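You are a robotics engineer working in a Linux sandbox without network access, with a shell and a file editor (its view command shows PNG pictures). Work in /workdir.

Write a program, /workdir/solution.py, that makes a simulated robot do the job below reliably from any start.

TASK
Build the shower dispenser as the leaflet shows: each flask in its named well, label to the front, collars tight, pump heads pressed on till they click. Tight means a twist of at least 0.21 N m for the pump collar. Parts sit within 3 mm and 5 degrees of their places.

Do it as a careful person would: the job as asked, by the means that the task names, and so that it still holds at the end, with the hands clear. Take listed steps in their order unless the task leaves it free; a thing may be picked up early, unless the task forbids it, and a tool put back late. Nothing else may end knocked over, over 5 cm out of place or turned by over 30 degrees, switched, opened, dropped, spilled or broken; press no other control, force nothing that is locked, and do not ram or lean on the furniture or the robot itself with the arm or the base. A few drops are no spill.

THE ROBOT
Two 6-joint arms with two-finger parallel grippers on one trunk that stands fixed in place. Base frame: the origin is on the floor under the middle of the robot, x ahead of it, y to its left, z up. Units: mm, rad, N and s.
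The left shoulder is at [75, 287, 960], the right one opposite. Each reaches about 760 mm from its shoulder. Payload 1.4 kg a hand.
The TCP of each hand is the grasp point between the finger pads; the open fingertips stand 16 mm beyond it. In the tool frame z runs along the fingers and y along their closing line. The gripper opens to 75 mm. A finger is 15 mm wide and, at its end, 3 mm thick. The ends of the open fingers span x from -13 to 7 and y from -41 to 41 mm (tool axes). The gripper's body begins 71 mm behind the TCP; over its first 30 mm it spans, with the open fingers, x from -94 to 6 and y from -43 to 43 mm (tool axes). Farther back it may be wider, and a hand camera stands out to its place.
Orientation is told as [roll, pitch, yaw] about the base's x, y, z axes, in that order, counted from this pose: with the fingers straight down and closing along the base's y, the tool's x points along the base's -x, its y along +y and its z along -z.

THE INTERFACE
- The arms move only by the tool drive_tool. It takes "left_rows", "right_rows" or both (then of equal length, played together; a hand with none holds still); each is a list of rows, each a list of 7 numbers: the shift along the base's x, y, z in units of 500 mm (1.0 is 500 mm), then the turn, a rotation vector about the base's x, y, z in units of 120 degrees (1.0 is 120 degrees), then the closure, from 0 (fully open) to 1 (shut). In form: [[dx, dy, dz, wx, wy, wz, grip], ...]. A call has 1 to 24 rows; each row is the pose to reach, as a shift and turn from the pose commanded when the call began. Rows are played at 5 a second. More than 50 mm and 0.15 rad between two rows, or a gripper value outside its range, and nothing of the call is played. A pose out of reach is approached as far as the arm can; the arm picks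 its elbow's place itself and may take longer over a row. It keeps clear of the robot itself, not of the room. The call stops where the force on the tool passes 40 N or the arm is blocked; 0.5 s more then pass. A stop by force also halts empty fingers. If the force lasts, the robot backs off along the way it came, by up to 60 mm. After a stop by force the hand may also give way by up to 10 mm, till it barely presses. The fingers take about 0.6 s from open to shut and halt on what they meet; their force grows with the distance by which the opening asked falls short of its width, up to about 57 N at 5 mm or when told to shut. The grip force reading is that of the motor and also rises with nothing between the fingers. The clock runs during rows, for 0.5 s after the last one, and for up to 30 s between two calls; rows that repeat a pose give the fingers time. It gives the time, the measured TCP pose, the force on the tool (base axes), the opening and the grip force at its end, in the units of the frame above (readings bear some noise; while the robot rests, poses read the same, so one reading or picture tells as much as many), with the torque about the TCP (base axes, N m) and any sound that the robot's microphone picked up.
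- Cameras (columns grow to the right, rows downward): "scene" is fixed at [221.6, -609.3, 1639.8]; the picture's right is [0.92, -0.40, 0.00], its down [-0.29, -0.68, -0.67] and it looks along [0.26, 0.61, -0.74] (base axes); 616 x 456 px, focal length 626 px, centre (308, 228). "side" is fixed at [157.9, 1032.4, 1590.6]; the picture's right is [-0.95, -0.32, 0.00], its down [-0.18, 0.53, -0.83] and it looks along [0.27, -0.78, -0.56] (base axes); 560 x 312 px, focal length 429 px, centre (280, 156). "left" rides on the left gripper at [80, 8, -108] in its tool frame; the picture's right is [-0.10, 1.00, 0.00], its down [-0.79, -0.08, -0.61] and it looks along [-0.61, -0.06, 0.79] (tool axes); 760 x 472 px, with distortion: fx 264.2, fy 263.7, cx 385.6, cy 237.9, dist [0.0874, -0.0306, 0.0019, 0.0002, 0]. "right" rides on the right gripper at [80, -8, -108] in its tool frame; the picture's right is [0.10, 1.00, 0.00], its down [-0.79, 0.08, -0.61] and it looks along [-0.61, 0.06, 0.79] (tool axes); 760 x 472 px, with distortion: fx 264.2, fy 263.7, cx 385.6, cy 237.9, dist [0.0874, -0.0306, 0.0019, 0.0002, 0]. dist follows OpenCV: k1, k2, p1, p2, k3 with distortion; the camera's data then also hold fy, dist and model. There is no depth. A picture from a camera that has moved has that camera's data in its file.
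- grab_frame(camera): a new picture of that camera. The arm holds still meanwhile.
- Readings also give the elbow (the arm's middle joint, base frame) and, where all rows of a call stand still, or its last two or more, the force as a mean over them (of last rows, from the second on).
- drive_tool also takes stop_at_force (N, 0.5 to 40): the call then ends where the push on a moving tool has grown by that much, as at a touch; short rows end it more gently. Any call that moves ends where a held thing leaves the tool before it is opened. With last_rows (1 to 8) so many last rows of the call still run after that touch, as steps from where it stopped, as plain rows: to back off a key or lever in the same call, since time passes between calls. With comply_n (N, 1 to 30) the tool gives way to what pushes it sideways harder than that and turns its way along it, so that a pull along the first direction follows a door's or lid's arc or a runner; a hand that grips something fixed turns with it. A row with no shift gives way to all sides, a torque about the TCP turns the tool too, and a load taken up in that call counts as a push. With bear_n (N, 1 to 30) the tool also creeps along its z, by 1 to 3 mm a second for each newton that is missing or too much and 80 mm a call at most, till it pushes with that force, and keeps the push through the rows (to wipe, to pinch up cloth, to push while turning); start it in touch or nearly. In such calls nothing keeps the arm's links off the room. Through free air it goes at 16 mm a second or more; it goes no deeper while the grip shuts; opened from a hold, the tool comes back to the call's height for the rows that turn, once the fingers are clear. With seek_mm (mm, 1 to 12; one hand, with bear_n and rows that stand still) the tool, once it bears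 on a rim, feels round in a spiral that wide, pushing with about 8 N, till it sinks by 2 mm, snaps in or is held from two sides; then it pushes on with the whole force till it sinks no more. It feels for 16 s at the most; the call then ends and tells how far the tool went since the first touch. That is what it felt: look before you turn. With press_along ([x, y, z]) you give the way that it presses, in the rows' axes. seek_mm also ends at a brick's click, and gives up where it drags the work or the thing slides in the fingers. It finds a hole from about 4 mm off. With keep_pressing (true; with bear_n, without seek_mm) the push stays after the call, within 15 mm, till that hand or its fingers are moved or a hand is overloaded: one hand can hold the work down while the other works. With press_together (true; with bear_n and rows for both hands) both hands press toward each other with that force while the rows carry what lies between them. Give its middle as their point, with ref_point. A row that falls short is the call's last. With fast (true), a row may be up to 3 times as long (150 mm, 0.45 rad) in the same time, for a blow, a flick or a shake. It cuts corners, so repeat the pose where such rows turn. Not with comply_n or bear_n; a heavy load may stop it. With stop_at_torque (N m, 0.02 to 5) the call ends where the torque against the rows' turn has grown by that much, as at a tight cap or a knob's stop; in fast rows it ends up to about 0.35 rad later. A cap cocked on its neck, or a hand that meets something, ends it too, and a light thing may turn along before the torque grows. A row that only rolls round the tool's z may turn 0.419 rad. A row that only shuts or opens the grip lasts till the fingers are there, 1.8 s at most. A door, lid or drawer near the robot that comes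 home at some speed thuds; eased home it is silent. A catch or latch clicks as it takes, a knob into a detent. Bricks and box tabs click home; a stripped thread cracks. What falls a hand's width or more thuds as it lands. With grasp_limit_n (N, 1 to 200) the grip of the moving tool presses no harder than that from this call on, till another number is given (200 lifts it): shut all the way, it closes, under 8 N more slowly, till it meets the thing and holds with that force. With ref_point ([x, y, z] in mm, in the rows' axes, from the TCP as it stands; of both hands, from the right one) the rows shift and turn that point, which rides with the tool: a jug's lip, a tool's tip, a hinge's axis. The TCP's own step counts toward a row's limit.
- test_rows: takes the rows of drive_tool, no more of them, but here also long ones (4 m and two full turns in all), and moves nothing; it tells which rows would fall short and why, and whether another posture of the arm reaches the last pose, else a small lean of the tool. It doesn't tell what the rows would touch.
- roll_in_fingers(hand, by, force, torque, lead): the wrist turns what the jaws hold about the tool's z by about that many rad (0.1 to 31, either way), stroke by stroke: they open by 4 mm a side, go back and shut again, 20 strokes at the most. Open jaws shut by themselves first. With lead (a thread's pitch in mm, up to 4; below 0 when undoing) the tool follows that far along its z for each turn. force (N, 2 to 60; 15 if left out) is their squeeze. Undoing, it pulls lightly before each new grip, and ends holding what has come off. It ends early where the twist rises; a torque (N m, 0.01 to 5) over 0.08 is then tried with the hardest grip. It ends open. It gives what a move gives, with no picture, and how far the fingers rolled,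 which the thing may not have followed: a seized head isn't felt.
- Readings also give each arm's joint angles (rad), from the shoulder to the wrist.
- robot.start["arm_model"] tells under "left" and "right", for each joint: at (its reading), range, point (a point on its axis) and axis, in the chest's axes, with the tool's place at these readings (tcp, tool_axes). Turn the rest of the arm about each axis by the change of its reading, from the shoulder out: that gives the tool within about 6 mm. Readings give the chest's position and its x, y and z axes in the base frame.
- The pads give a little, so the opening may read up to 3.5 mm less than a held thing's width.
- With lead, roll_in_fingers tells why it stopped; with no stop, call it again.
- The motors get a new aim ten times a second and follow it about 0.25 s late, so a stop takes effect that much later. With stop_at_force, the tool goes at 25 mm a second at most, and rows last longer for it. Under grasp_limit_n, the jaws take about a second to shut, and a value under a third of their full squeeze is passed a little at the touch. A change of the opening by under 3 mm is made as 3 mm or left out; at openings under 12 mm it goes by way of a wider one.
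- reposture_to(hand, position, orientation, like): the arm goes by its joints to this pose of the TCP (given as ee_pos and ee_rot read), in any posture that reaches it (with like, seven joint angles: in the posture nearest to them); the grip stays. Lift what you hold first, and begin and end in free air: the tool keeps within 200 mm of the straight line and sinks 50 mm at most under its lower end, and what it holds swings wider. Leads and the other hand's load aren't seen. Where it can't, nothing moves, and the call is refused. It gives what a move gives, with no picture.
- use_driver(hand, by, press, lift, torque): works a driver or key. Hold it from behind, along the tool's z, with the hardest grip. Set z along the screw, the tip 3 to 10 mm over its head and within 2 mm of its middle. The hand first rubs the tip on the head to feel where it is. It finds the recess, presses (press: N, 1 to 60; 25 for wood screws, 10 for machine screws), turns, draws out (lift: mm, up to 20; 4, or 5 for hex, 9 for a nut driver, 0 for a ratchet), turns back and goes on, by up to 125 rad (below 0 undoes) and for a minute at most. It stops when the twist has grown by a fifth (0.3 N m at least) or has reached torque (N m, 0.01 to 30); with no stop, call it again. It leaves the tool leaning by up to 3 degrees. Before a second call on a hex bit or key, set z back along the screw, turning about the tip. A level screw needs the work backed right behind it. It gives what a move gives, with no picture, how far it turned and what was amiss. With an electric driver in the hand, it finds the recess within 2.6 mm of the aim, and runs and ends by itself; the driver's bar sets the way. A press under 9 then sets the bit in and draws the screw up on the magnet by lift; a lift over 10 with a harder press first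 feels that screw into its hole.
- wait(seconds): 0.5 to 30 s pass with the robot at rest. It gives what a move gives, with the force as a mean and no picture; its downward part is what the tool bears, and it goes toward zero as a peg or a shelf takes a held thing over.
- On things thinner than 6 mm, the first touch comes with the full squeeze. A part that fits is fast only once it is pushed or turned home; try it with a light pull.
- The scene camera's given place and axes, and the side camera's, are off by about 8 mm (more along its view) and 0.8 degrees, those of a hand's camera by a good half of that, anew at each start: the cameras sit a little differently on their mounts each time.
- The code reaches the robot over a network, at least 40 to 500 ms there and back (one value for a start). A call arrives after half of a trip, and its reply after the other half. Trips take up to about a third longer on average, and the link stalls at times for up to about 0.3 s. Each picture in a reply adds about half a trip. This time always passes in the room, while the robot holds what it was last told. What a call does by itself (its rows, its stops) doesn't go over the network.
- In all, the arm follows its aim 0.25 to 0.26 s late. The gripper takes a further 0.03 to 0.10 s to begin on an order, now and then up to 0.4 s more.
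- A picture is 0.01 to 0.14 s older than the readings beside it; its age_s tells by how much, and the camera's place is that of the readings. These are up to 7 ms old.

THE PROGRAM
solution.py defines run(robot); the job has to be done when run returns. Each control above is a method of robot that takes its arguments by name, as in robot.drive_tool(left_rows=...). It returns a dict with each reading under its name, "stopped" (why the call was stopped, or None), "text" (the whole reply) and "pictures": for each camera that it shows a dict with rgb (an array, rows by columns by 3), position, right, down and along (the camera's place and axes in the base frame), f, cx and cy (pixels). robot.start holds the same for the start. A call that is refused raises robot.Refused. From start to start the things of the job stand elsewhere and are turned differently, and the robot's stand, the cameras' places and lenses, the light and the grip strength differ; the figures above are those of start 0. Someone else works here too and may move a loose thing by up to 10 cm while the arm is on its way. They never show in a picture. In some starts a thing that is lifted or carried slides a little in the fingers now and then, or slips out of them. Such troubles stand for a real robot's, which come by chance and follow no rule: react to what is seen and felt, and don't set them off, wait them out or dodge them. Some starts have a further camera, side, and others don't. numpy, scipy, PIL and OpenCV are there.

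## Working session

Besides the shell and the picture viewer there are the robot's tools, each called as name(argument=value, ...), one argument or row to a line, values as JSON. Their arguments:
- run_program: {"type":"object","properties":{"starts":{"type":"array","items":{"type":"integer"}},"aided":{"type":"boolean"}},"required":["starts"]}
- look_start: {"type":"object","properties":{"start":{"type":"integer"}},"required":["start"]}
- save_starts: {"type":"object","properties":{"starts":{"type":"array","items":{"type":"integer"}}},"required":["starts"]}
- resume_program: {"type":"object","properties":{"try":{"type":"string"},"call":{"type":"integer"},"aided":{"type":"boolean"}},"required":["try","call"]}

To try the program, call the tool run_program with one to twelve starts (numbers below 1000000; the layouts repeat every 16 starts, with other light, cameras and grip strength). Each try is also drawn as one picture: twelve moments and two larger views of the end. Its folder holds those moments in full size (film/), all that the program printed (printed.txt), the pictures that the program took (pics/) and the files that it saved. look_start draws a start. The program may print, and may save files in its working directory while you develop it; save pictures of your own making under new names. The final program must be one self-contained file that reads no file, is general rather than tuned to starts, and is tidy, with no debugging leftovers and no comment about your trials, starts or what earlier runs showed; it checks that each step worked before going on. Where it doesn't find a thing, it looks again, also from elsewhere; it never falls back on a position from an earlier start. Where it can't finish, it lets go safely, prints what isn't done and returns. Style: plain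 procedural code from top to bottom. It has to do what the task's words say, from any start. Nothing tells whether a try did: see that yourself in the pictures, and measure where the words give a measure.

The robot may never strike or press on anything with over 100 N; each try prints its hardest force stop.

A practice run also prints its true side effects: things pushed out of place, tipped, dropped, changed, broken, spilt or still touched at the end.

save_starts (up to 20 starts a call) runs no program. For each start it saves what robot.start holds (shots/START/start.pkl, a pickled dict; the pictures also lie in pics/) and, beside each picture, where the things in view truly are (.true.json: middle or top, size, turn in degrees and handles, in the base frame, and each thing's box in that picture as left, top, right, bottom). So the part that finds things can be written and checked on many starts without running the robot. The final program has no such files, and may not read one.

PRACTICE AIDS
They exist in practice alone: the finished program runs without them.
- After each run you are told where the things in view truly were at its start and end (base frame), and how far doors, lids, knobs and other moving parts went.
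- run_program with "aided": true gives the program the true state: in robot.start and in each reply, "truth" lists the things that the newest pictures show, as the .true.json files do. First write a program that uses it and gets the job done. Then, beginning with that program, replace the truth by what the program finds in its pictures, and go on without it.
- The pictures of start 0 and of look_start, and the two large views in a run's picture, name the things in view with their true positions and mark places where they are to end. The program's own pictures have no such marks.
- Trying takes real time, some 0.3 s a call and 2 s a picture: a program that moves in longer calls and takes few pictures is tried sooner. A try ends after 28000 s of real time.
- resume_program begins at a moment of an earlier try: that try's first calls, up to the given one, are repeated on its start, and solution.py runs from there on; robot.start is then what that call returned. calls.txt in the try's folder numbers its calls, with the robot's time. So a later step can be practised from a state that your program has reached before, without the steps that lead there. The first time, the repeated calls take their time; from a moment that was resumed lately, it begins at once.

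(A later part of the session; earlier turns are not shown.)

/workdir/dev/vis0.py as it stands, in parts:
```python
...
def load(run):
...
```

```bash
cd /workdir/dev && ./seg 016_start11 255 269 'cal|watch' | cut -c1-200 | tail -22; echo; ./seg 016_start2 240 254 'cal|watch' | cut -c1-200 | tail -14; echo;  ./seg 016_start7 222 233 'cal|watch' | cut -c1-200 | tail -10
```

```text
[255] r 2 [-45.4 -6.2 148.4] 45 50.2 lag [3.9 4.4 6.7 0.1] F [-1.9,-1.5,2.7] Tz -0.02 w 12 22 
[255] LEFT 0.1 [-39.3 -1.31] [([-39.2,-0.1,95],16,0)]
[256] r 2 [-44.8 -6.1 149.5] 45.1 50.5 lag [0.6 0.1 1.1 0.1] F [-0.1,-1.1,0.9] Tz -0.01 w 12 21 
[257] r 1 [-44.7 -6.6 149.2] 44.9 50.3 lag [0.6 -0.4 0.8 -0.1] F [-0.1,0.1,0.9] Tz 0.03 w 24.9 0 
[258] r 5 [-71.8 -32.3 181.4] 45.1 50.5 lag [0.1 1.6 0.2 0.2] F [1.8,1.7,0.8] Tz 0.02 w 24.9 0 
[260] fit#72 stem [90,91] dx [0.4 0.1 -1.5 0 0 -0] -> [-39.6 0.1 30.7 0 -0 0.1] 0.5
[260] SITS stem [0.43 0.06 -0.29 0.03 0.05 -0] [([-39.2,-0.1,95],16,0)]
[260] grip right shower gel stem -inf
[260] grip left shower gel stem -inf
[260] TURN right stem 1 -168.6 84.08 to [-18.15 -404.84 -9.03] -120 84.4
[260] TAKE stem right 11 17
[261] r 11 [-214 -195.9 58.7] 11.3 16.8 lag [1 -1.9 -0.7 -0] F [-1.7,-0.8,1] Tz -0.01 w 24.9 0 
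[262] r 1 [-214.5 -195.7 58.3] 11.3 17.1 lag [0.5 -1.6 -1.1 0] F [-0.9,-0.7,0] Tz 0.01 w 30.9 0 
[263] fit#73 stem [92] dx [0.1 -1.1 -0.2 0 -0 -0] -> [-123.5 -165.7 -9.2 -55.7 -11.9 -168.6] 0.59
[264] r 4 [-226.6 -189.2 20.2] 11.6 16.8 lag [1.1 -1.1 0.5 0.2] F [0,0.4,1] Tz -0.05 w 30.9 0 
[265] fit#74 stem [93] dx [0 -0.6 -0.3 -0.1 -0 0] -> [-123.3 -165 -9.2 -55.7 -12 -168.5] 0.56
[266] r 1 [-229.5 -188.9 11.2] 11.3 17.5 lag [0.7 -1.2 0.8 0.1] F [-1.6,-1,1.7] Tz -0.03 w 30.9 0 
[267] r 1 [-229.8 -188 11] 11.4 17.4 lag [0.5 -0.3 0.6 0.2] F [0.3,0,0.9] Tz 0.01 w 22.8 22 
[268] r 1 [-229.8 -188.1 11] 11.4 17.4 lag [0.5 -0.4 0.6 0.2] F [0.4,0.4,-0.6] Tz 0.04 w 30.9 0 
[269] r 5 [-215 -189.5 57] 11.4 17.6 lag [0.2 0.9 -1.7 -0] F [-0.1,0.7,-0.8] Tz -0.04 w 30.9 0 
[269] TROUBLE the stem is not between the fingers

[245] grip right conditioner stem -inf
[245] grip left conditioner stem -inf
[245] TURN right stem 1 -169.21 92.15 to [-18.15 -404.84 -9.03] -120 84.4
[245] TAKE stem right 10 9
[246] r 13 [-205 -198.4 57.7] 10.3 9.5 lag [0.5 -0.1 -0.2 0.1] F [-1.1,-1,-0.3] Tz 0.03 w 74.6 0 
[247] r 1 [-205.7 -198.9 56.8] 10.4 9.5 lag [-0.2 -0.5 -1.1 0.2] F [0.5,0.9,0.3] Tz 0 w 31.2 0 
[248] fit#71 stem [88] dx [0.2 -0.9 -0.6 -0.2 -0 -0] -> [-102.2 -184.1 3.5 -56.3 -10.5 -169] 0.56
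[249] r 4 [-208.8 -201.4 17.7] 10.2 9.5 lag [0.9 0.8 0.5 0] F [-2.3,-1.5,0.4] Tz -0.02 w 31.2 0 
[250] fit#72 stem [89] dx [0.1 -0.5 -0.3 -0.1 -0 -0] -> [-102 -183.5 3.5 -56.3 -10.6 -169] 0.54
[251] r 1 [-211 -202.9 8.1] 10.2 9.4 lag [0.4 1.1 0.4 -0.3] F [-0.8,0.3,0.8] Tz 0 w 31.2 0 
[252] r 1 [-210.4 -203.5 7.3] 10.3 9.2 lag [0.9 0.4 -0.4 -0.2] F [0.8,-0.5,0.5] Tz 0 w 23 22 
[253] r 1 [-210.5 -203.4 7.3] 10.3 9.2 lag [0.8 0.5 -0.4 -0.2] F [0.2,0.3,-1.3] Tz -0.01 w 31.2 0 
[254] r 5 [-205.1 -197.8 56.1] 10.4 9.3 lag [-0.4 0.2 -0.6 0.1] F [-0.9,-1,0.5] Tz 0 w 31.2 0 
[254] TROUBLE the stem is not between the fingers

[225] r 11 [-205.7 -196.4 59.2] 1.8 9.1 lag [0.8 0.5 0.7 0.2] F [-0.7,-0.6,1.7] Tz 0.06 w 74.9 0 
[226] r 1 [-205.7 -196.6 59.3] 1.8 9 lag [0.8 0.3 0.8 0.1] F [1.1,0.3,-0.4] Tz -0.02 w 30.4 0 
[227] fit#69 stem [84] dx [0 -0.2 -0.2 -0.1 -0 -0] -> [-103.5 -188.9 4.1 -57.2 -1.7 -178.1] 0.56
[228] r 4 [-213.1 -193.9 16.5] 1.9 9.2 lag [0.1 -0.1 0.2 0.2] F [-1.6,-1.1,0.3] Tz 0.01 w 30.4 0 
[229] fit#70 stem [85] dx [0 -0.1 -0.5 0 0 -0] -> [-103 -188.8 4.1 -57.2 -1.7 -178.1] 0.58
[230] r 1 [-212.9 -192.2 9.6] 1.8 9.2 lag [0.3 0.5 0.5 0.1] F [-0.1,-0.1,0.9] Tz 0 w 30.4 0 
[231] r 1 [-213.8 -192.5 9.4] 1.6 9.2 lag [-0.6 0.3 0.4 -0.1] F [-1.7,0,-0.2] Tz -0.01 w 20.8 26 
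[232] r 1 [-213 -192.2 9.3] 1.7 9.1 lag [0.2 0.5 0.3 -0.1] F [0,-0.1,0.2] Tz 0.02 w 30.7 0 
[233] r 5 [-207.2 -195.3 58.4] 1.6 9.3 lag [-1.2 0.6 -0.3 0] F [0.3,-0.8,-0.9] Tz -0.01 w 30.7 0 
[233] TROUBLE the stem is not between the fingers
```

```bash
cd /workdir/dev && python - <<'E'
import pickle,numpy as np
for s in (1,8):
    rec=pickle.load(open(f'/workdir/runs/016_start{s}/rec.pkl','rb')); last=None
    for i,(n,kw,r) in enumerate(rec):
        for t in r.get('truth') or []:
            if 'board' in t['name']:
                c=(*t['centre'],t['yaw'])
                if c!=last: print(s,i,c); last=c
E
./seg 016_start8 72 84 'cal|watch|fit#|ink' | cut -c1-200 | tail -16
```

```text
1 0 (563.0, 68.0, 766.0, -92.0)
1 233 (552.0, 65.0, 767.0, -93.0)
1 234 (553.0, 65.0, 766.0, -93.0)
8 0 (537.0, 22.0, 766.0, -88.0)
[72] l 1 [-50.9 250 80.8] 60.6 61.2 lag [0.6 -0.6 0.6 0.3] F [-0.9,-0.2,1] Tz 0 w 61 0 
[73] l 6 [-83.1 198.2 116] 60.6 61 lag [-0.4 0.7 1.5 -0] F [1.7,-1.7,-1.5] Tz -0.04 w 61 0 
[73] PUT [([-47.2,251.8,59],-26,0),([31.9,254,59],0,0),([-65.8,178.4,61],-7,35)]
[74] grip left shower gel flask -inf
[74] grip left conditioner flask -inf
[74] grip left shampoo flask 40.42
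[74] TAKE shampoo left -27 20
[75] l 18 [-72 256.7 143.2] -27.2 20.4 lag [-0.5 -0.7 2.1 0.1] F [-0.5,0.6,1.6] Tz -0.02 w 61 0 
[76] l 1 [-72 256.6 142.4] -27.1 20.2 lag [-0.5 -0.8 1.3 0.2] F [-1.2,0.5,0.2] Tz -0.01 w 67 0 
[78] l 1 [-68.5 261 141.2] -26.1 20.3 lag [0.4 -1.9 0.6 -0.3] F [-0.8,-0.7,0.2] Tz 0.02 w 67 0 
[79] l 6 [-46.6 272.7 88.3] -24.3 18.9 lag [3.6 18 5.8 1] F [-0.8,7.3,4.3] Tz 0.01 w 66.4 0 
[80] l 2 [-45.1 270.9 85.1] -24.8 20.1 lag [8.7 36.4 6.1 1.9] F [-1.3,12.2,6.2] Tz -0.04 w 65.9 0 
[81] l 2 [-55.4 243.5 80.8] -26.8 20.6 lag [4.5 27.1 -0.4 0.5] F [-2.2,8.5,2.1] Tz -0.04 w 66.2 0 
[82] l 1 [-55.6 239.4 83.3] -26.7 21 lag [-1.1 13.4 -0 -0.6] F [1.4,4.5,0.3] Tz -0.07 w 66.7 0 
[83] l 2 [-50 242 83.8] -25.2 21.5 lag [-0.8 2.3 0.7 -0.1] F [-1.4,0,-0.1] Tz -0.01 w 67 0 
[83] TROUBLE the left hand does not get to its place
```

```bash
cd /workdir; ls; ls dev dev/src; wc -l dev/src/*.py
```

```text
__pycache__
dev
pics
runs
shots
solution.py
start0
v
dev:
base0.py
build.py
data.py
dr.py
e1.py
e2.py
ed.py
kin.py
kin0.py
lg
lib.py
mock.py
mont.py
seg
show.py
src
src_old1
src_old2
src_old3
src_old4
st.py
t1.py
t10.py
t11.py
t12.py
t13.py
t14.py
t15.py
t16.py
t17.py
t18.py
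t19.py
t2.py
t20.py
t21.py
t21b.py
t3.py
t4.py
t5.py
t6.py
t7.py
t8.py
t9.py
t_dim.py
t_g.py
t_m.py
t_off.py
t_ready.py
t_spout.py
t_tow.py
t_turn.py
t_why.py
tm.py
vis0.py
vis1.py
x1.py
x2.py
x3.py
x4.py
x5.py
x_drop.py

dev/src:
10_shapes.py
15_dev.py
20_arm.py
30_see.py
40_move.py
50_find.py
60_handle.py
70_screw.py
90_run.py
  211 dev/src/10_shapes.py
   58 dev/src/15_dev.py
  179 dev/src/20_arm.py
  317 dev/src/30_see.py
  243 dev/src/40_move.py
  235 dev/src/50_find.py
  351 dev/src/60_handle.py
  120 dev/src/70_screw.py
  124 dev/src/90_run.py
 1838 total
```

```bash
cd /workdir/dev/src; cat 10_shapes.py 15_dev.py 20_arm.py
```

```text
"""Builds the shower dispenser in the leaflet's order: flasks, pump stems, collars, pump heads.

The parts and the kit board are found by fitting their outlines to the edges in the pictures.
Each picture of the board also corrects a model of the arms' and cameras' errors, so that poses
can be given in the board's frame: origin in the middle of its top, x to the back, y to the left.
The wells lie beyond the reach of an upright hand, so the hands work leaning forward.
Lengths are in mm, angles in degrees unless noted, and poses are 4 x 4 matrices.
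"""
import itertools

import cv2
import numpy as np
from scipy import ndimage
from scipy.spatial import ConvexHull
from scipy.spatial.transform import Rotation

inv = np.linalg.inv
norm = np.linalg.norm
UP = np.array([0.0, 0.0, 1.0])
HANDS = {"left": 1, "right": -1}
OTHER = {"left": "right", "right": "left"}

# What the program knows at the moment: the robot, its last readings, the calibration, the parts.
S = {}


# ---------------------------------------------------------------- poses

def unit(v):
    return v / np.maximum(norm(v, axis=-1, keepdims=True), 1e-9)


def wrap(angle):
    return (angle + 180) % 360 - 180


def turn(vector):
    """Rotation matrix of a rotation vector."""
    return cv2.Rodrigues(np.radians(np.array(vector, float)))[0]


def turn_vector(R):
    return np.degrees(Rotation.from_matrix(R).as_rotvec())


def frame(R, position):
    T = np.eye(4)
    T[:3, :3], T[:3, 3] = R, position
    return T


def at(x, y, z=0.0, yaw=0.0):
    return frame(turn([0, 0, yaw]), [x, y, z])


def from_six(x):
    """Pose from a shift and a rotation vector."""
    return frame(turn(x[3:]), x[:3])


def to_six(T):
    return np.r_[T[:3, 3], turn_vector(T[:3, :3])]


def about(point, vector):
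    """The motion that turns by a rotation vector about a point."""
    R = turn(vector)
    return frame(R, point - R @ point)


def apply(T, points):
    return np.asarray(points, float) @ T[:3, :3].T + T[:3, 3]


def raised(T, height):
    return at(0, 0, height) @ T


def yaw_of(T):
    return np.degrees(np.arctan2(-T[0, 1], T[1, 1]))


def tilt_of(T):
    return np.degrees(np.arccos(np.clip(T[2, 2], -1, 1)))


def apart(A, B):
    """Distance and angle between two poses."""
    return norm(A[:3, 3] - B[:3, 3]), norm(turn_vector(A[:3, :3] @ B[:3, :3].T))


def between(A, B, step=35.0, angle=7.0):
    """Evenly spaced poses on the straight way from A to B, without A."""
    shift, rotation = B[:3, 3] - A[:3, 3], turn_vector(B[:3, :3] @ A[:3, :3].T)
    count = int(max(norm(shift) / step, norm(rotation) / angle)) + 1
    return [frame(turn(rotation * k / count) @ A[:3, :3], A[:3, 3] + shift * k / count)
            for k in range(1, count + 1)]


def hand_pose(position, heading, lean):
    """Tool pose with level jaws whose fingers lean from straight down toward the heading."""
    return frame(turn([0, 0, heading]) @ turn([0, 180 - lean, 0]), position)


# ---------------------------------------------------------------- shapes
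# A shape is a list of convex pieces and a list of lines drawn on them. A part's origin is the
# middle of its foot, and its front (label, spout) faces its -x.

def piece(points):
    """A convex solid: its planes, its edges and the two faces at each edge."""
    points = np.array(points, float)
    hull = ConvexHull(points)
    pairs = [(i, j, np.delete(hull.simplices[i], k))
             for i, row in enumerate(hull.neighbors) for k, j in enumerate(row) if i < j]
    return {"planes": np.unique(hull.equations.round(4), axis=0),
            "edges": np.array([points[ends] for _, _, ends in pairs]),
            "faces": np.array([hull.equations[[i, j]] for i, j, _ in pairs]),
            "points": points}


def block(centre, half):
    return piece(np.array(centre) + np.array(list(itertools.product((-1, 1), repeat=3))) * half)


def ring(radius, z, square=0.0):
    """A level circle; with square, a square with rounded corners."""
    angles = np.radians(np.arange(7.5, 360, 15))
    way = np.stack([np.cos(angles), np.sin(angles), 0 * angles], 1)
    return way * radius * 1.004 + np.sign(way) * square + z * UP


def lathe(*sections):
    return piece(np.vstack([ring(*section) for section in sections]))


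def tube(a, b, radius):
    """A rod between two points (x, z) of the plane y = 0."""
    way = np.subtract(b, a)
    T = frame(turn([0, np.degrees(np.arctan2(*way)), 0]), [a[0], 0, a[1]])
    return piece(apply(T, np.vstack([ring(radius, -0.6), ring(radius, norm(way) + 0.6)])))


def rectangle(centre, u, v):
    return np.array(centre) + np.array([[-1, -1], [1, -1], [1, 1], [-1, 1]]) @ np.array([u, v], float)


def drawn(corners, facing, inside):
    """A closed line on a face; inside is 1 where that is the brighter side, -1 darker, 0 unknown."""
    return {"edges": np.stack([corners, np.roll(corners, -1, 0)], 1), "middle": corners.mean(0),
            "facing": np.array(facing, float), "inside": inside}


BOARD_HEIGHT = 752.0
BOARD_HALF = np.array([110.0, 360.0])
TABLE_MIDDLE, TABLE_Z = 550.0, -12.0
WELL_X, WELL_FLOOR, HOLDER_TOP = -40.0, 8.0, 40.0
WELL_Y = {"shampoo": 80.0, "conditioner": 0.0, "shower gel": -80.0}
RACK_PLACE, RACK_HOLES, RACK_FLOOR = (-9.5, -190.0), (-68.3, 0.0, 68.3), 2.0
FLASK_TOP, STEM_FLANGE, STEM_TOP = 118.0, 95.0, 128.0
THREAD_START, THREAD_END, THREAD_PITCH = 119.0, 110.0, 3.0
SPOUT = [(-10, 22.6), (-27.5, 22.6), (-32.1, 21.5), (-33.7, 16.7)]
PEG = np.vstack([ring(3.2, 0), ring(3.2, 10.3)])
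FRONT = (-1, 0, 0)

SHAPES = {
    "holder": {
        "pieces": [block((-42, 0, 20), (38, 122, 20))],
        "lines": [drawn(rectangle((0, 0, 0), (106.7, 0, 0), (0, 356.7, 0)), UP, -1)] + [
            line for y in WELL_Y.values() for line in (
                drawn(rectangle((-80.65, y, 22.1), (0, 33.3, 0), (0, 0, 8.4)), FRONT, 1),
                drawn(rectangle((-73.35, y, 40.6), (4.8, 0, 0), (0, 25.2, 0)), UP, 1),
                drawn(rectangle((WELL_X, y, HOLDER_TOP), (25.5, 0, 0), (0, 25.5, 0)), UP, -1))],
        "inside": 0, "spacing": 6.0},
    "rack": {
        "pieces": [block((0, 0, 20), (86, 15, 20))] + [piece(PEG + [x + 15, -130.5, 0]) for x in RACK_HOLES],
        "lines": [], "inside": 0, "spacing": 6.0},
    "trunk": {"pieces": [block((55, 0, 775), (157, 420, 100))]},
    "flask": {
        "pieces": [lathe((4.5, 0, 18.5), (6, 3, 18.5), (6, 93.8, 18.5), (5.4, 99.2, 17), (12, 101.3)),
                   lathe((12.5, 100), (12.5, FLASK_TOP))],
        "lines": [drawn(ring(8.2, FLASK_TOP), UP, -1)],
        "inside": 0, "spacing": 3.5, "width": 49.0, "height": FLASK_TOP},
    "stem": {
        "pieces": [lathe((3, 0), (3, 66)), lathe((3, 65), (7.75, 73.5), (7.75, STEM_FLANGE)),
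                   lathe((12.25, STEM_FLANGE), (12.25, 98.4)), lathe((6.4, 98.4), (6.4, 114)),
                   lathe((3.95, 114), (3.95, STEM_TOP))],
        "lines": [], "inside": 0, "spacing": 2.5, "width": 12.6, "height": STEM_TOP},
    "collar": {
        "pieces": [lathe((17, 0), (17, 22))],
        "lines": [drawn(ring(6.75, 22), UP, -1), drawn(ring(16.9, 22), UP, 0),
                  drawn(ring(13.5, 0), -UP, 0), drawn(ring(16.9, 0), -UP, 0)],
        "inside": 0, "spacing": 2.0, "width": 34.0, "height": 22.0},
    "head": {
        "pieces": [lathe((8.8, 0), (8.8, 17)), lathe((13.7, 17), (13.7, 27.25), (12, 29))]
        + [tube(a, b, 3.2) for a, b in zip(SPOUT, SPOUT[1:])],
        "lines": [], "inside": -1, "spacing": 2.0, "width": 28.0, "height": 29.0},
}

# One finger in the tool frame, y counted from its pad: sections as (z, far x, thickness), and the
# lines of its outline in the hand's own camera as (from, to, side on which the background lies).
FINGER_NEAR_X = 7.4
FINGER_SECTIONS = np.array([(16, -2, 2.4), (-13, -28, 7.3), (-49, -66, 22), (-71, -94, 22)])
FINGER_OUTLINE = [((7.4, 2.8, 11.8), (7.35, 6.75, -10.0), 1), ((7.47, 8.7, -17.2), (7.73, 18.15, -40.4), 1),
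                  ((-8.0, 0.02, 8.7), (-16.4, 0.13, -0.15), -1), ((-19.8, 0.32, -3.9), (-47.4, 2.2, -34.5), -1)]
FINGER_PIECES = {side: [piece([(x, side * y, z) for z, far, thick in FINGER_SECTIONS[k:k + 2]
                               for x in (far - 1, FINGER_NEAR_X + 1) for y in (-0.3, thick + 1)])
                        for k in range(3)] for side in (1, -1)}
PALM_PIECES = [block((-44, 0, -81), (51, 46, 21)), block((-44, 0, -175), (36, 36, 75))]
LINK_PIECE = block((0, 0, 130), (42, 42, 175))
CAMERA_PIECE = block((0, 0, -16), (14, 14, 14))
GROUND_PIECES = [block((0, 0, -20), (*BOARD_HALF, 20)), block((200, 0, TABLE_Z - 50), (480, 900, 50))]
import pickle, time, os, copy, re
np.set_printoptions(precision=2, suppress=True, linewidth=200)
DEV = {"n": 0, "calls": 0, "truth": None, "log": None, "t0": time.time(), "fits": [], "views": {}}
def log(*a):
    if DEV["log"] is None: DEV["log"] = open(DEV.get("path", "log.txt"), "w")
    print(f'[{DEV["calls"]}|{time.time()-DEV["t0"]:.0f}s]', *[round(float(x), 2) if isinstance(x, (float, np.floating)) else x for x in a], file=DEV["log"], flush=True)
def note(what, *a):
    if what == "cal":
        view, widen, x, match = a
        log("  cal", view["camera"], "pic", view.get("n"), widen, x.round(1), match)
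    if what == "fit" and not DEV.get("quiet"):
        kind, T, x, match, views, ignore, spread = a
        T2 = T @ from_six(x)
        for v in views: DEV["views"][v.get("n")] = {k: x for k, x in v.items() if k not in ("rgb", "image", "maps")}
        DEV["fits"].append(dict(kind=kind, T0=T, T=T2, views=[v.get("n") for v in views], spread=spread, others=[{"kind": p["kind"], "pose": pose_of(p)} for p in parts_but(ignore)], call=DEV["calls"], match=match, held=any(p is q for p in ignore for q in S["held"].values())))
        log("  fit#%d" % (len(DEV["fits"]) - 1), kind, [v.get("n") for v in views], "dx", x.round(1), "->", np.r_[T2[:3, 3], np.degrees(T2[:2, 2]), yaw_of(T2)].round(1), match)
def true_parts(word):
    """true poses in the estimated board frame"""
    out = []
    for t in DEV["truth"] or []:
        if word in t["name"]:
            B = DEV.get("B", board_pose(S["errors"]))
            out.append((apply(inv(B), t["centre"]).round(1).tolist(), round(float(wrap(t["yaw"] + 90 - yaw_of(B))), 1), t["tilt"]))
    return out
class Spy:
    def __init__(self, robot):
        self.robot, self.start, self.Refused = robot, robot.start, robot.Refused
        os.makedirs("p", exist_ok=True); self.rec = []; self.keep("start", {}, robot.start)
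    def keep(self, name, kw, r):
        if r.get("truth"): DEV["truth"] = r["truth"]
        for t in r.get("truth") or []:
            if t["name"] == "dispenser kit board": DEV["B"] = at(*t["centre"][:2], 752, t["yaw"] + 90)
        for c, p in r.get("pictures", {}).items():
            p["n"] = DEV["n"]; DEV["n"] += 1
            cv2.imwrite("p/%03d.webp" % p["n"], p["rgb"][:, :, ::-1], [cv2.IMWRITE_WEBP_QUALITY, 101])
        self.rec.append((name, kw, {**r, "pictures": {c: {k: v for k, v in p.items() if k != "rgb"} for c, p in r.get("pictures", {}).items()}}))
    def __getattr__(self, name):
        def call(**kw):
            r = getattr(self.robot, name)(**kw); DEV["calls"] += 1; self.keep(name, kw, r)
            if name not in ("drive_tool", "wait") and r["text"] != "taken": log("TEXT", r["text"][-300:])
            if name in ("drive_tool", "wait"):
                extra = [l for l in r["text"].split("\n") if not l.startswith(("clock", "left_", "right_", "chest")) and "joints allow" not in l]
                extra += [l for l in r["text"].split("\n") if l.startswith(("left_", "right_")) and not re.match(r"\w+_(ee_|wrist_f|mean f|ft_t|width|grasp_f|joint a|elbow)", l)]
                for h in HANDS:
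                    if h + "_rows" in kw:
                        rows = np.array(kw[h + "_rows"]); R = frame(Rotation.from_euler("xyz", r[h + "_ee_rot"]).as_matrix() @ np.diag([-1.0, 1.0, -1.0]), r[h + "_ee_pos"]); T = true_pose(h, R, S["errors"])
                        A = S["aim"][h]; lag = R[:3, 3] - A[:3, 3] - rows[-1, :3] * 500; lr = turn_vector(R[:3, :3] @ (turn(rows[-1, 3:6] * 120) @ A[:3, :3]).T)
                        log("   ", h[0], len(rows), "at", T[:3, 3].round(1), "az %.1f ln %.1f" % (yaw_of(T), 180 - tilt_of(T)), "lag", np.r_[lag, lr[2]].round(1), "F", r[h + "_wrist_force"], "Tz", r[h + "_ft_torque"][2], "w", r[h + "_width"], round(r[h + "_grasp_force"]), r["stopped"] or "", extra or "")
            return r
        return call
    def save(self):
        pickle.dump(self.rec, open("rec.pkl", "wb")); pickle.dump((DEV["fits"], DEV["views"]), open("fits.pkl", "wb"))
def checkpoint(name):
    log("CHECKPOINT", name, "call", DEV["calls"])
    if isinstance(S["robot"], Spy):
        pickle.dump(({k: v for k, v in S.items() if k != "robot"}, DEV["calls"]), open("cp_%d.pkl" % DEV["calls"], "wb")); S["robot"].save()
def restore(robot, path):
    state, DEV["calls"] = pickle.load(open(path, "rb")); S.update(state); S["robot"] = robot


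# ---------------------------------------------------------------- the arms and their errors

UPPER_ARM, FOREARM, WRIST_LINK = 264.0, 252.2, 74.0
WRIST_IN_TOOL = np.array([-44.0, 0.0, -166.3])
LINK_MASSES = np.array([1.5, 1.0, 0.45, 0.4, 0.75])
FLASK_MASS = 0.1
JOINT_GIVE = np.array([0.22, 0.145, 0.41, 4.3, 4.1, 4.8])  # degrees per N m


def posture(hand, tool):
    """Joint points and axes for a tool pose in the base frame, and the room left to the arm's limits."""
    foot = S["feet"][hand]
    wrist, fingers = apply(tool, WRIST_IN_TOOL), tool[:3, 2]
    out = unit((wrist - foot) * [1, 1, 0])
    across = np.array([-out[1], out[0], 0.0])
    pitch = np.arctan2(fingers @ out, -fingers[2])
    shoulder = foot + 20 * out
    knuckle = wrist - WRIST_LINK * (out * np.sin(pitch) - UP * np.cos(pitch))
    span = norm(knuckle - shoulder)
    bend = np.arccos(np.clip((span ** 2 - UPPER_ARM ** 2 - FOREARM ** 2) / (2 * UPPER_ARM * FOREARM), -1, 1))
    lift = (np.arctan2((knuckle - shoulder) @ out, knuckle[2] - shoulder[2])
            - np.arctan2(FOREARM * np.sin(bend), UPPER_ARM + FOREARM * np.cos(bend)))
    elbow = shoulder + UPPER_ARM * (out * np.sin(lift) + UP * np.cos(lift))
    swing_axis = out * np.cos(pitch) + UP * np.sin(pitch)
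    wrist_pitch = np.pi - pitch - lift - bend - 0.24
    roll = np.arctan2(swing_axis @ tool[:3, 1], -swing_axis @ tool[:3, 0])
    angles = min(1.535 - abs(wrist_pitch), 2.059 - abs(roll), 1.3 - abs(np.arcsin(fingers @ across)), 2.7 - bend)
    points = np.array([foot, shoulder, elbow, knuckle, wrist, wrist + 35 * fingers])
    axes = np.array([UP, across, across, across, swing_axis, fingers])
    return points, axes, min(UPPER_ARM + FOREARM - span, 200 * angles)


def read_pose(hand):
    """The tool's pose as the motors tell it, in the base frame."""
    R = Rotation.from_euler("xyz", S["reading"][hand + "_ee_rot"]).as_matrix()
    return frame(R @ np.diag([-1.0, 1.0, -1.0]), S["reading"][hand + "_ee_pos"])


def given_pose(picture):
    axes = np.array([picture["right"], picture["down"], picture["along"]]).T
    return frame(Rotation.from_matrix(axes).as_matrix(), picture["position"])


REST_SPREAD = np.array([0.8, 0.8, 0.8, 0.2, 0.2, 0.2])


def start_calibration():
    """Sets up the unknowns: the board's pose, the cameras' mounts, the joints' offsets and sag."""
    start = S["robot"].start
    S["feet"] = {hand: np.array([*start["arm_model"][hand]["point"][0][:2], start["chest position"][2]])
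                 for hand in HANDS}
    unknowns = {"board": ([TABLE_MIDDLE, 0, BOARD_HEIGHT, 0], [20, 20, 2, 2])}
    S["mounts"] = {}
    for camera, picture in start["pictures"].items():
        if camera in HANDS:
            S["mounts"][camera] = inv(read_pose(camera)) @ given_pose(picture)
            unknowns["mount", camera] = ([0] * 6, [4.5] * 3 + [0.4] * 3)
            unknowns["offset", camera] = ([0] * 6, [1.2, 1.2, 2, 2, 2, 2])
            unknowns["sag", camera] = ([0, 0.07, 0.3, 0.8, 0.8, 0], [0, 0.04, 0.12, 0.3, 0.4, 0])
            unknowns["rest", camera] = ([0] * 6, REST_SPREAD)
        else:
            S["mounts"][camera] = given_pose(picture)
            unknowns["mount", camera] = ([0] * 6, [8, 8, 14] + [0.8] * 3)
    ends = np.cumsum([len(mean) for mean, _ in unknowns.values()])
    S["slots"] = {key: slice(end - len(unknowns[key][0]), end) for key, end in zip(unknowns, ends)}
    S["errors"] = np.concatenate([mean for mean, _ in unknowns.values()]).astype(float)
    S["doubt"] = np.diag(np.concatenate([spread for _, spread in unknowns.values()]) ** 2)
    S["first doubt"] = np.zeros_like(S["doubt"])
    for key, slot in S["slots"].items():
        if key[0] == "rest":
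            S["first doubt"][slot, slot] = 25 * S["doubt"][slot, slot]
    S["looked from"] = {hand: read_pose(hand) for hand in HANDS}


def board_pose(errors):
    return at(*errors[S["slots"]["board"]])


def true_pose(hand, tool, errors):
    """Where the tool is on the board when the motors read this pose."""
    points, axes, _ = posture(hand, tool)
    held = S["held"][hand]
    masses = np.r_[LINK_MASSES, FLASK_MASS if held and held["kind"] == "flask" else 0]
    centres = np.vstack([(points[1:-1] + points[2:]) / 2, points[-1] + 35 * axes[-1], tool[:3, 3]])
    offset, sag = errors[S["slots"]["offset", hand]], errors[S["slots"]["sag", hand]]
    T = tool @ from_six(errors[S["slots"]["rest", hand]])
    for j in range(5, -1, -1):
        lever = masses[max(j - 1, 0):] @ (centres[max(j - 1, 0):] - points[j])
        torque = 9.81e-3 * (lever[0] * axes[j, 1] - lever[1] * axes[j, 0])
        T = about(points[j], axes[j] * (offset[j] + sag[j] * torque)) @ T
    return inv(board_pose(errors)) @ T


def tool_pose(hand):
    return true_pose(hand, read_pose(hand), S["errors"])


def pose_to_read(hand, T, rounds=3):
    """The reading at which the tool is at pose T on the board."""
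    tool = board_pose(S["errors"]) @ T
    for _ in range(rounds):
        tool = tool @ inv(true_pose(hand, tool, S["errors"])) @ T
    return tool


def foot_of(hand):
    return apply(inv(board_pose(S["errors"])), S["feet"][hand])


def bearing_to(hand, point):
    """The heading in which an arm reaches out to a point."""
    out = point - foot_of(hand)
    return np.degrees(np.arctan2(out[1], out[0]))


def askew(hand, T):
    return wrap(yaw_of(T) - bearing_to(hand, T[:3, 3]))


def aim_for_force(hand, tool, force):
    """The aim at which the soft arm, held at this reading, exerts a force given in the board's axes."""
    points, axes, _ = posture(hand, tool)
    torques = (np.cross(tool[:3, 3] - points, board_pose(S["errors"])[:3, :3] @ force) * axes).sum(1) / 1000
    for j in range(5, -1, -1):
        tool = about(points[j], axes[j] * torques[j] * JOINT_GIVE[j]) @ tool
    return tool


def mount_pose(camera, errors):
    return S["mounts"][camera] @ from_six(errors[S["slots"]["mount", camera]])


def camera_pose(camera, errors):
    carrier = true_pose(camera, read_pose(camera), errors) if camera in HANDS else inv(board_pose(errors))
    return carrier @ mount_pose(camera, errors)


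def opening(hand):
    return S["reading"][hand + "_width"]


def pose_of(part):
    """A part's pose on the board; that of a held part is kept in the tool's frame."""
    for hand in HANDS:
        if S["held"][hand] is part:
            return tool_pose(hand) @ part["pose"]
    return part["pose"]


def set_pose(part, T):
    for hand in HANDS:
        if S["held"][hand] is part:
            T = inv(tool_pose(hand)) @ T
    part["pose"] = T


def parts_but(ignore):
    return [part for part in S["parts"] if not any(part is other for other in ignore)]


def placed(pieces, T):
    """The planes of convex pieces that stand at pose T."""
    back = inv(T)
    return [one["planes"] @ back for one in pieces]


def arm_solids(hand):
    """The solids of an arm and its hand, which may hide things from a camera."""
    T, (points, axes, _) = tool_pose(hand), posture(hand, read_pose(hand))
    solids = placed(PALM_PIECES, T) + placed([CAMERA_PIECE], T @ mount_pose(hand, S["errors"]))
    for side, pieces in FINGER_PIECES.items():
        solids += placed(pieces, T @ at(0, side * opening(hand) / 2))
    for j in 1, 2:
        along = unit(points[j + 1] - points[j])
        link = frame(np.column_stack([np.cross(axes[j], along), axes[j], along]), points[j])
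        solids += placed([LINK_PIECE], inv(board_pose(S["errors"])) @ link)
    return solids
```

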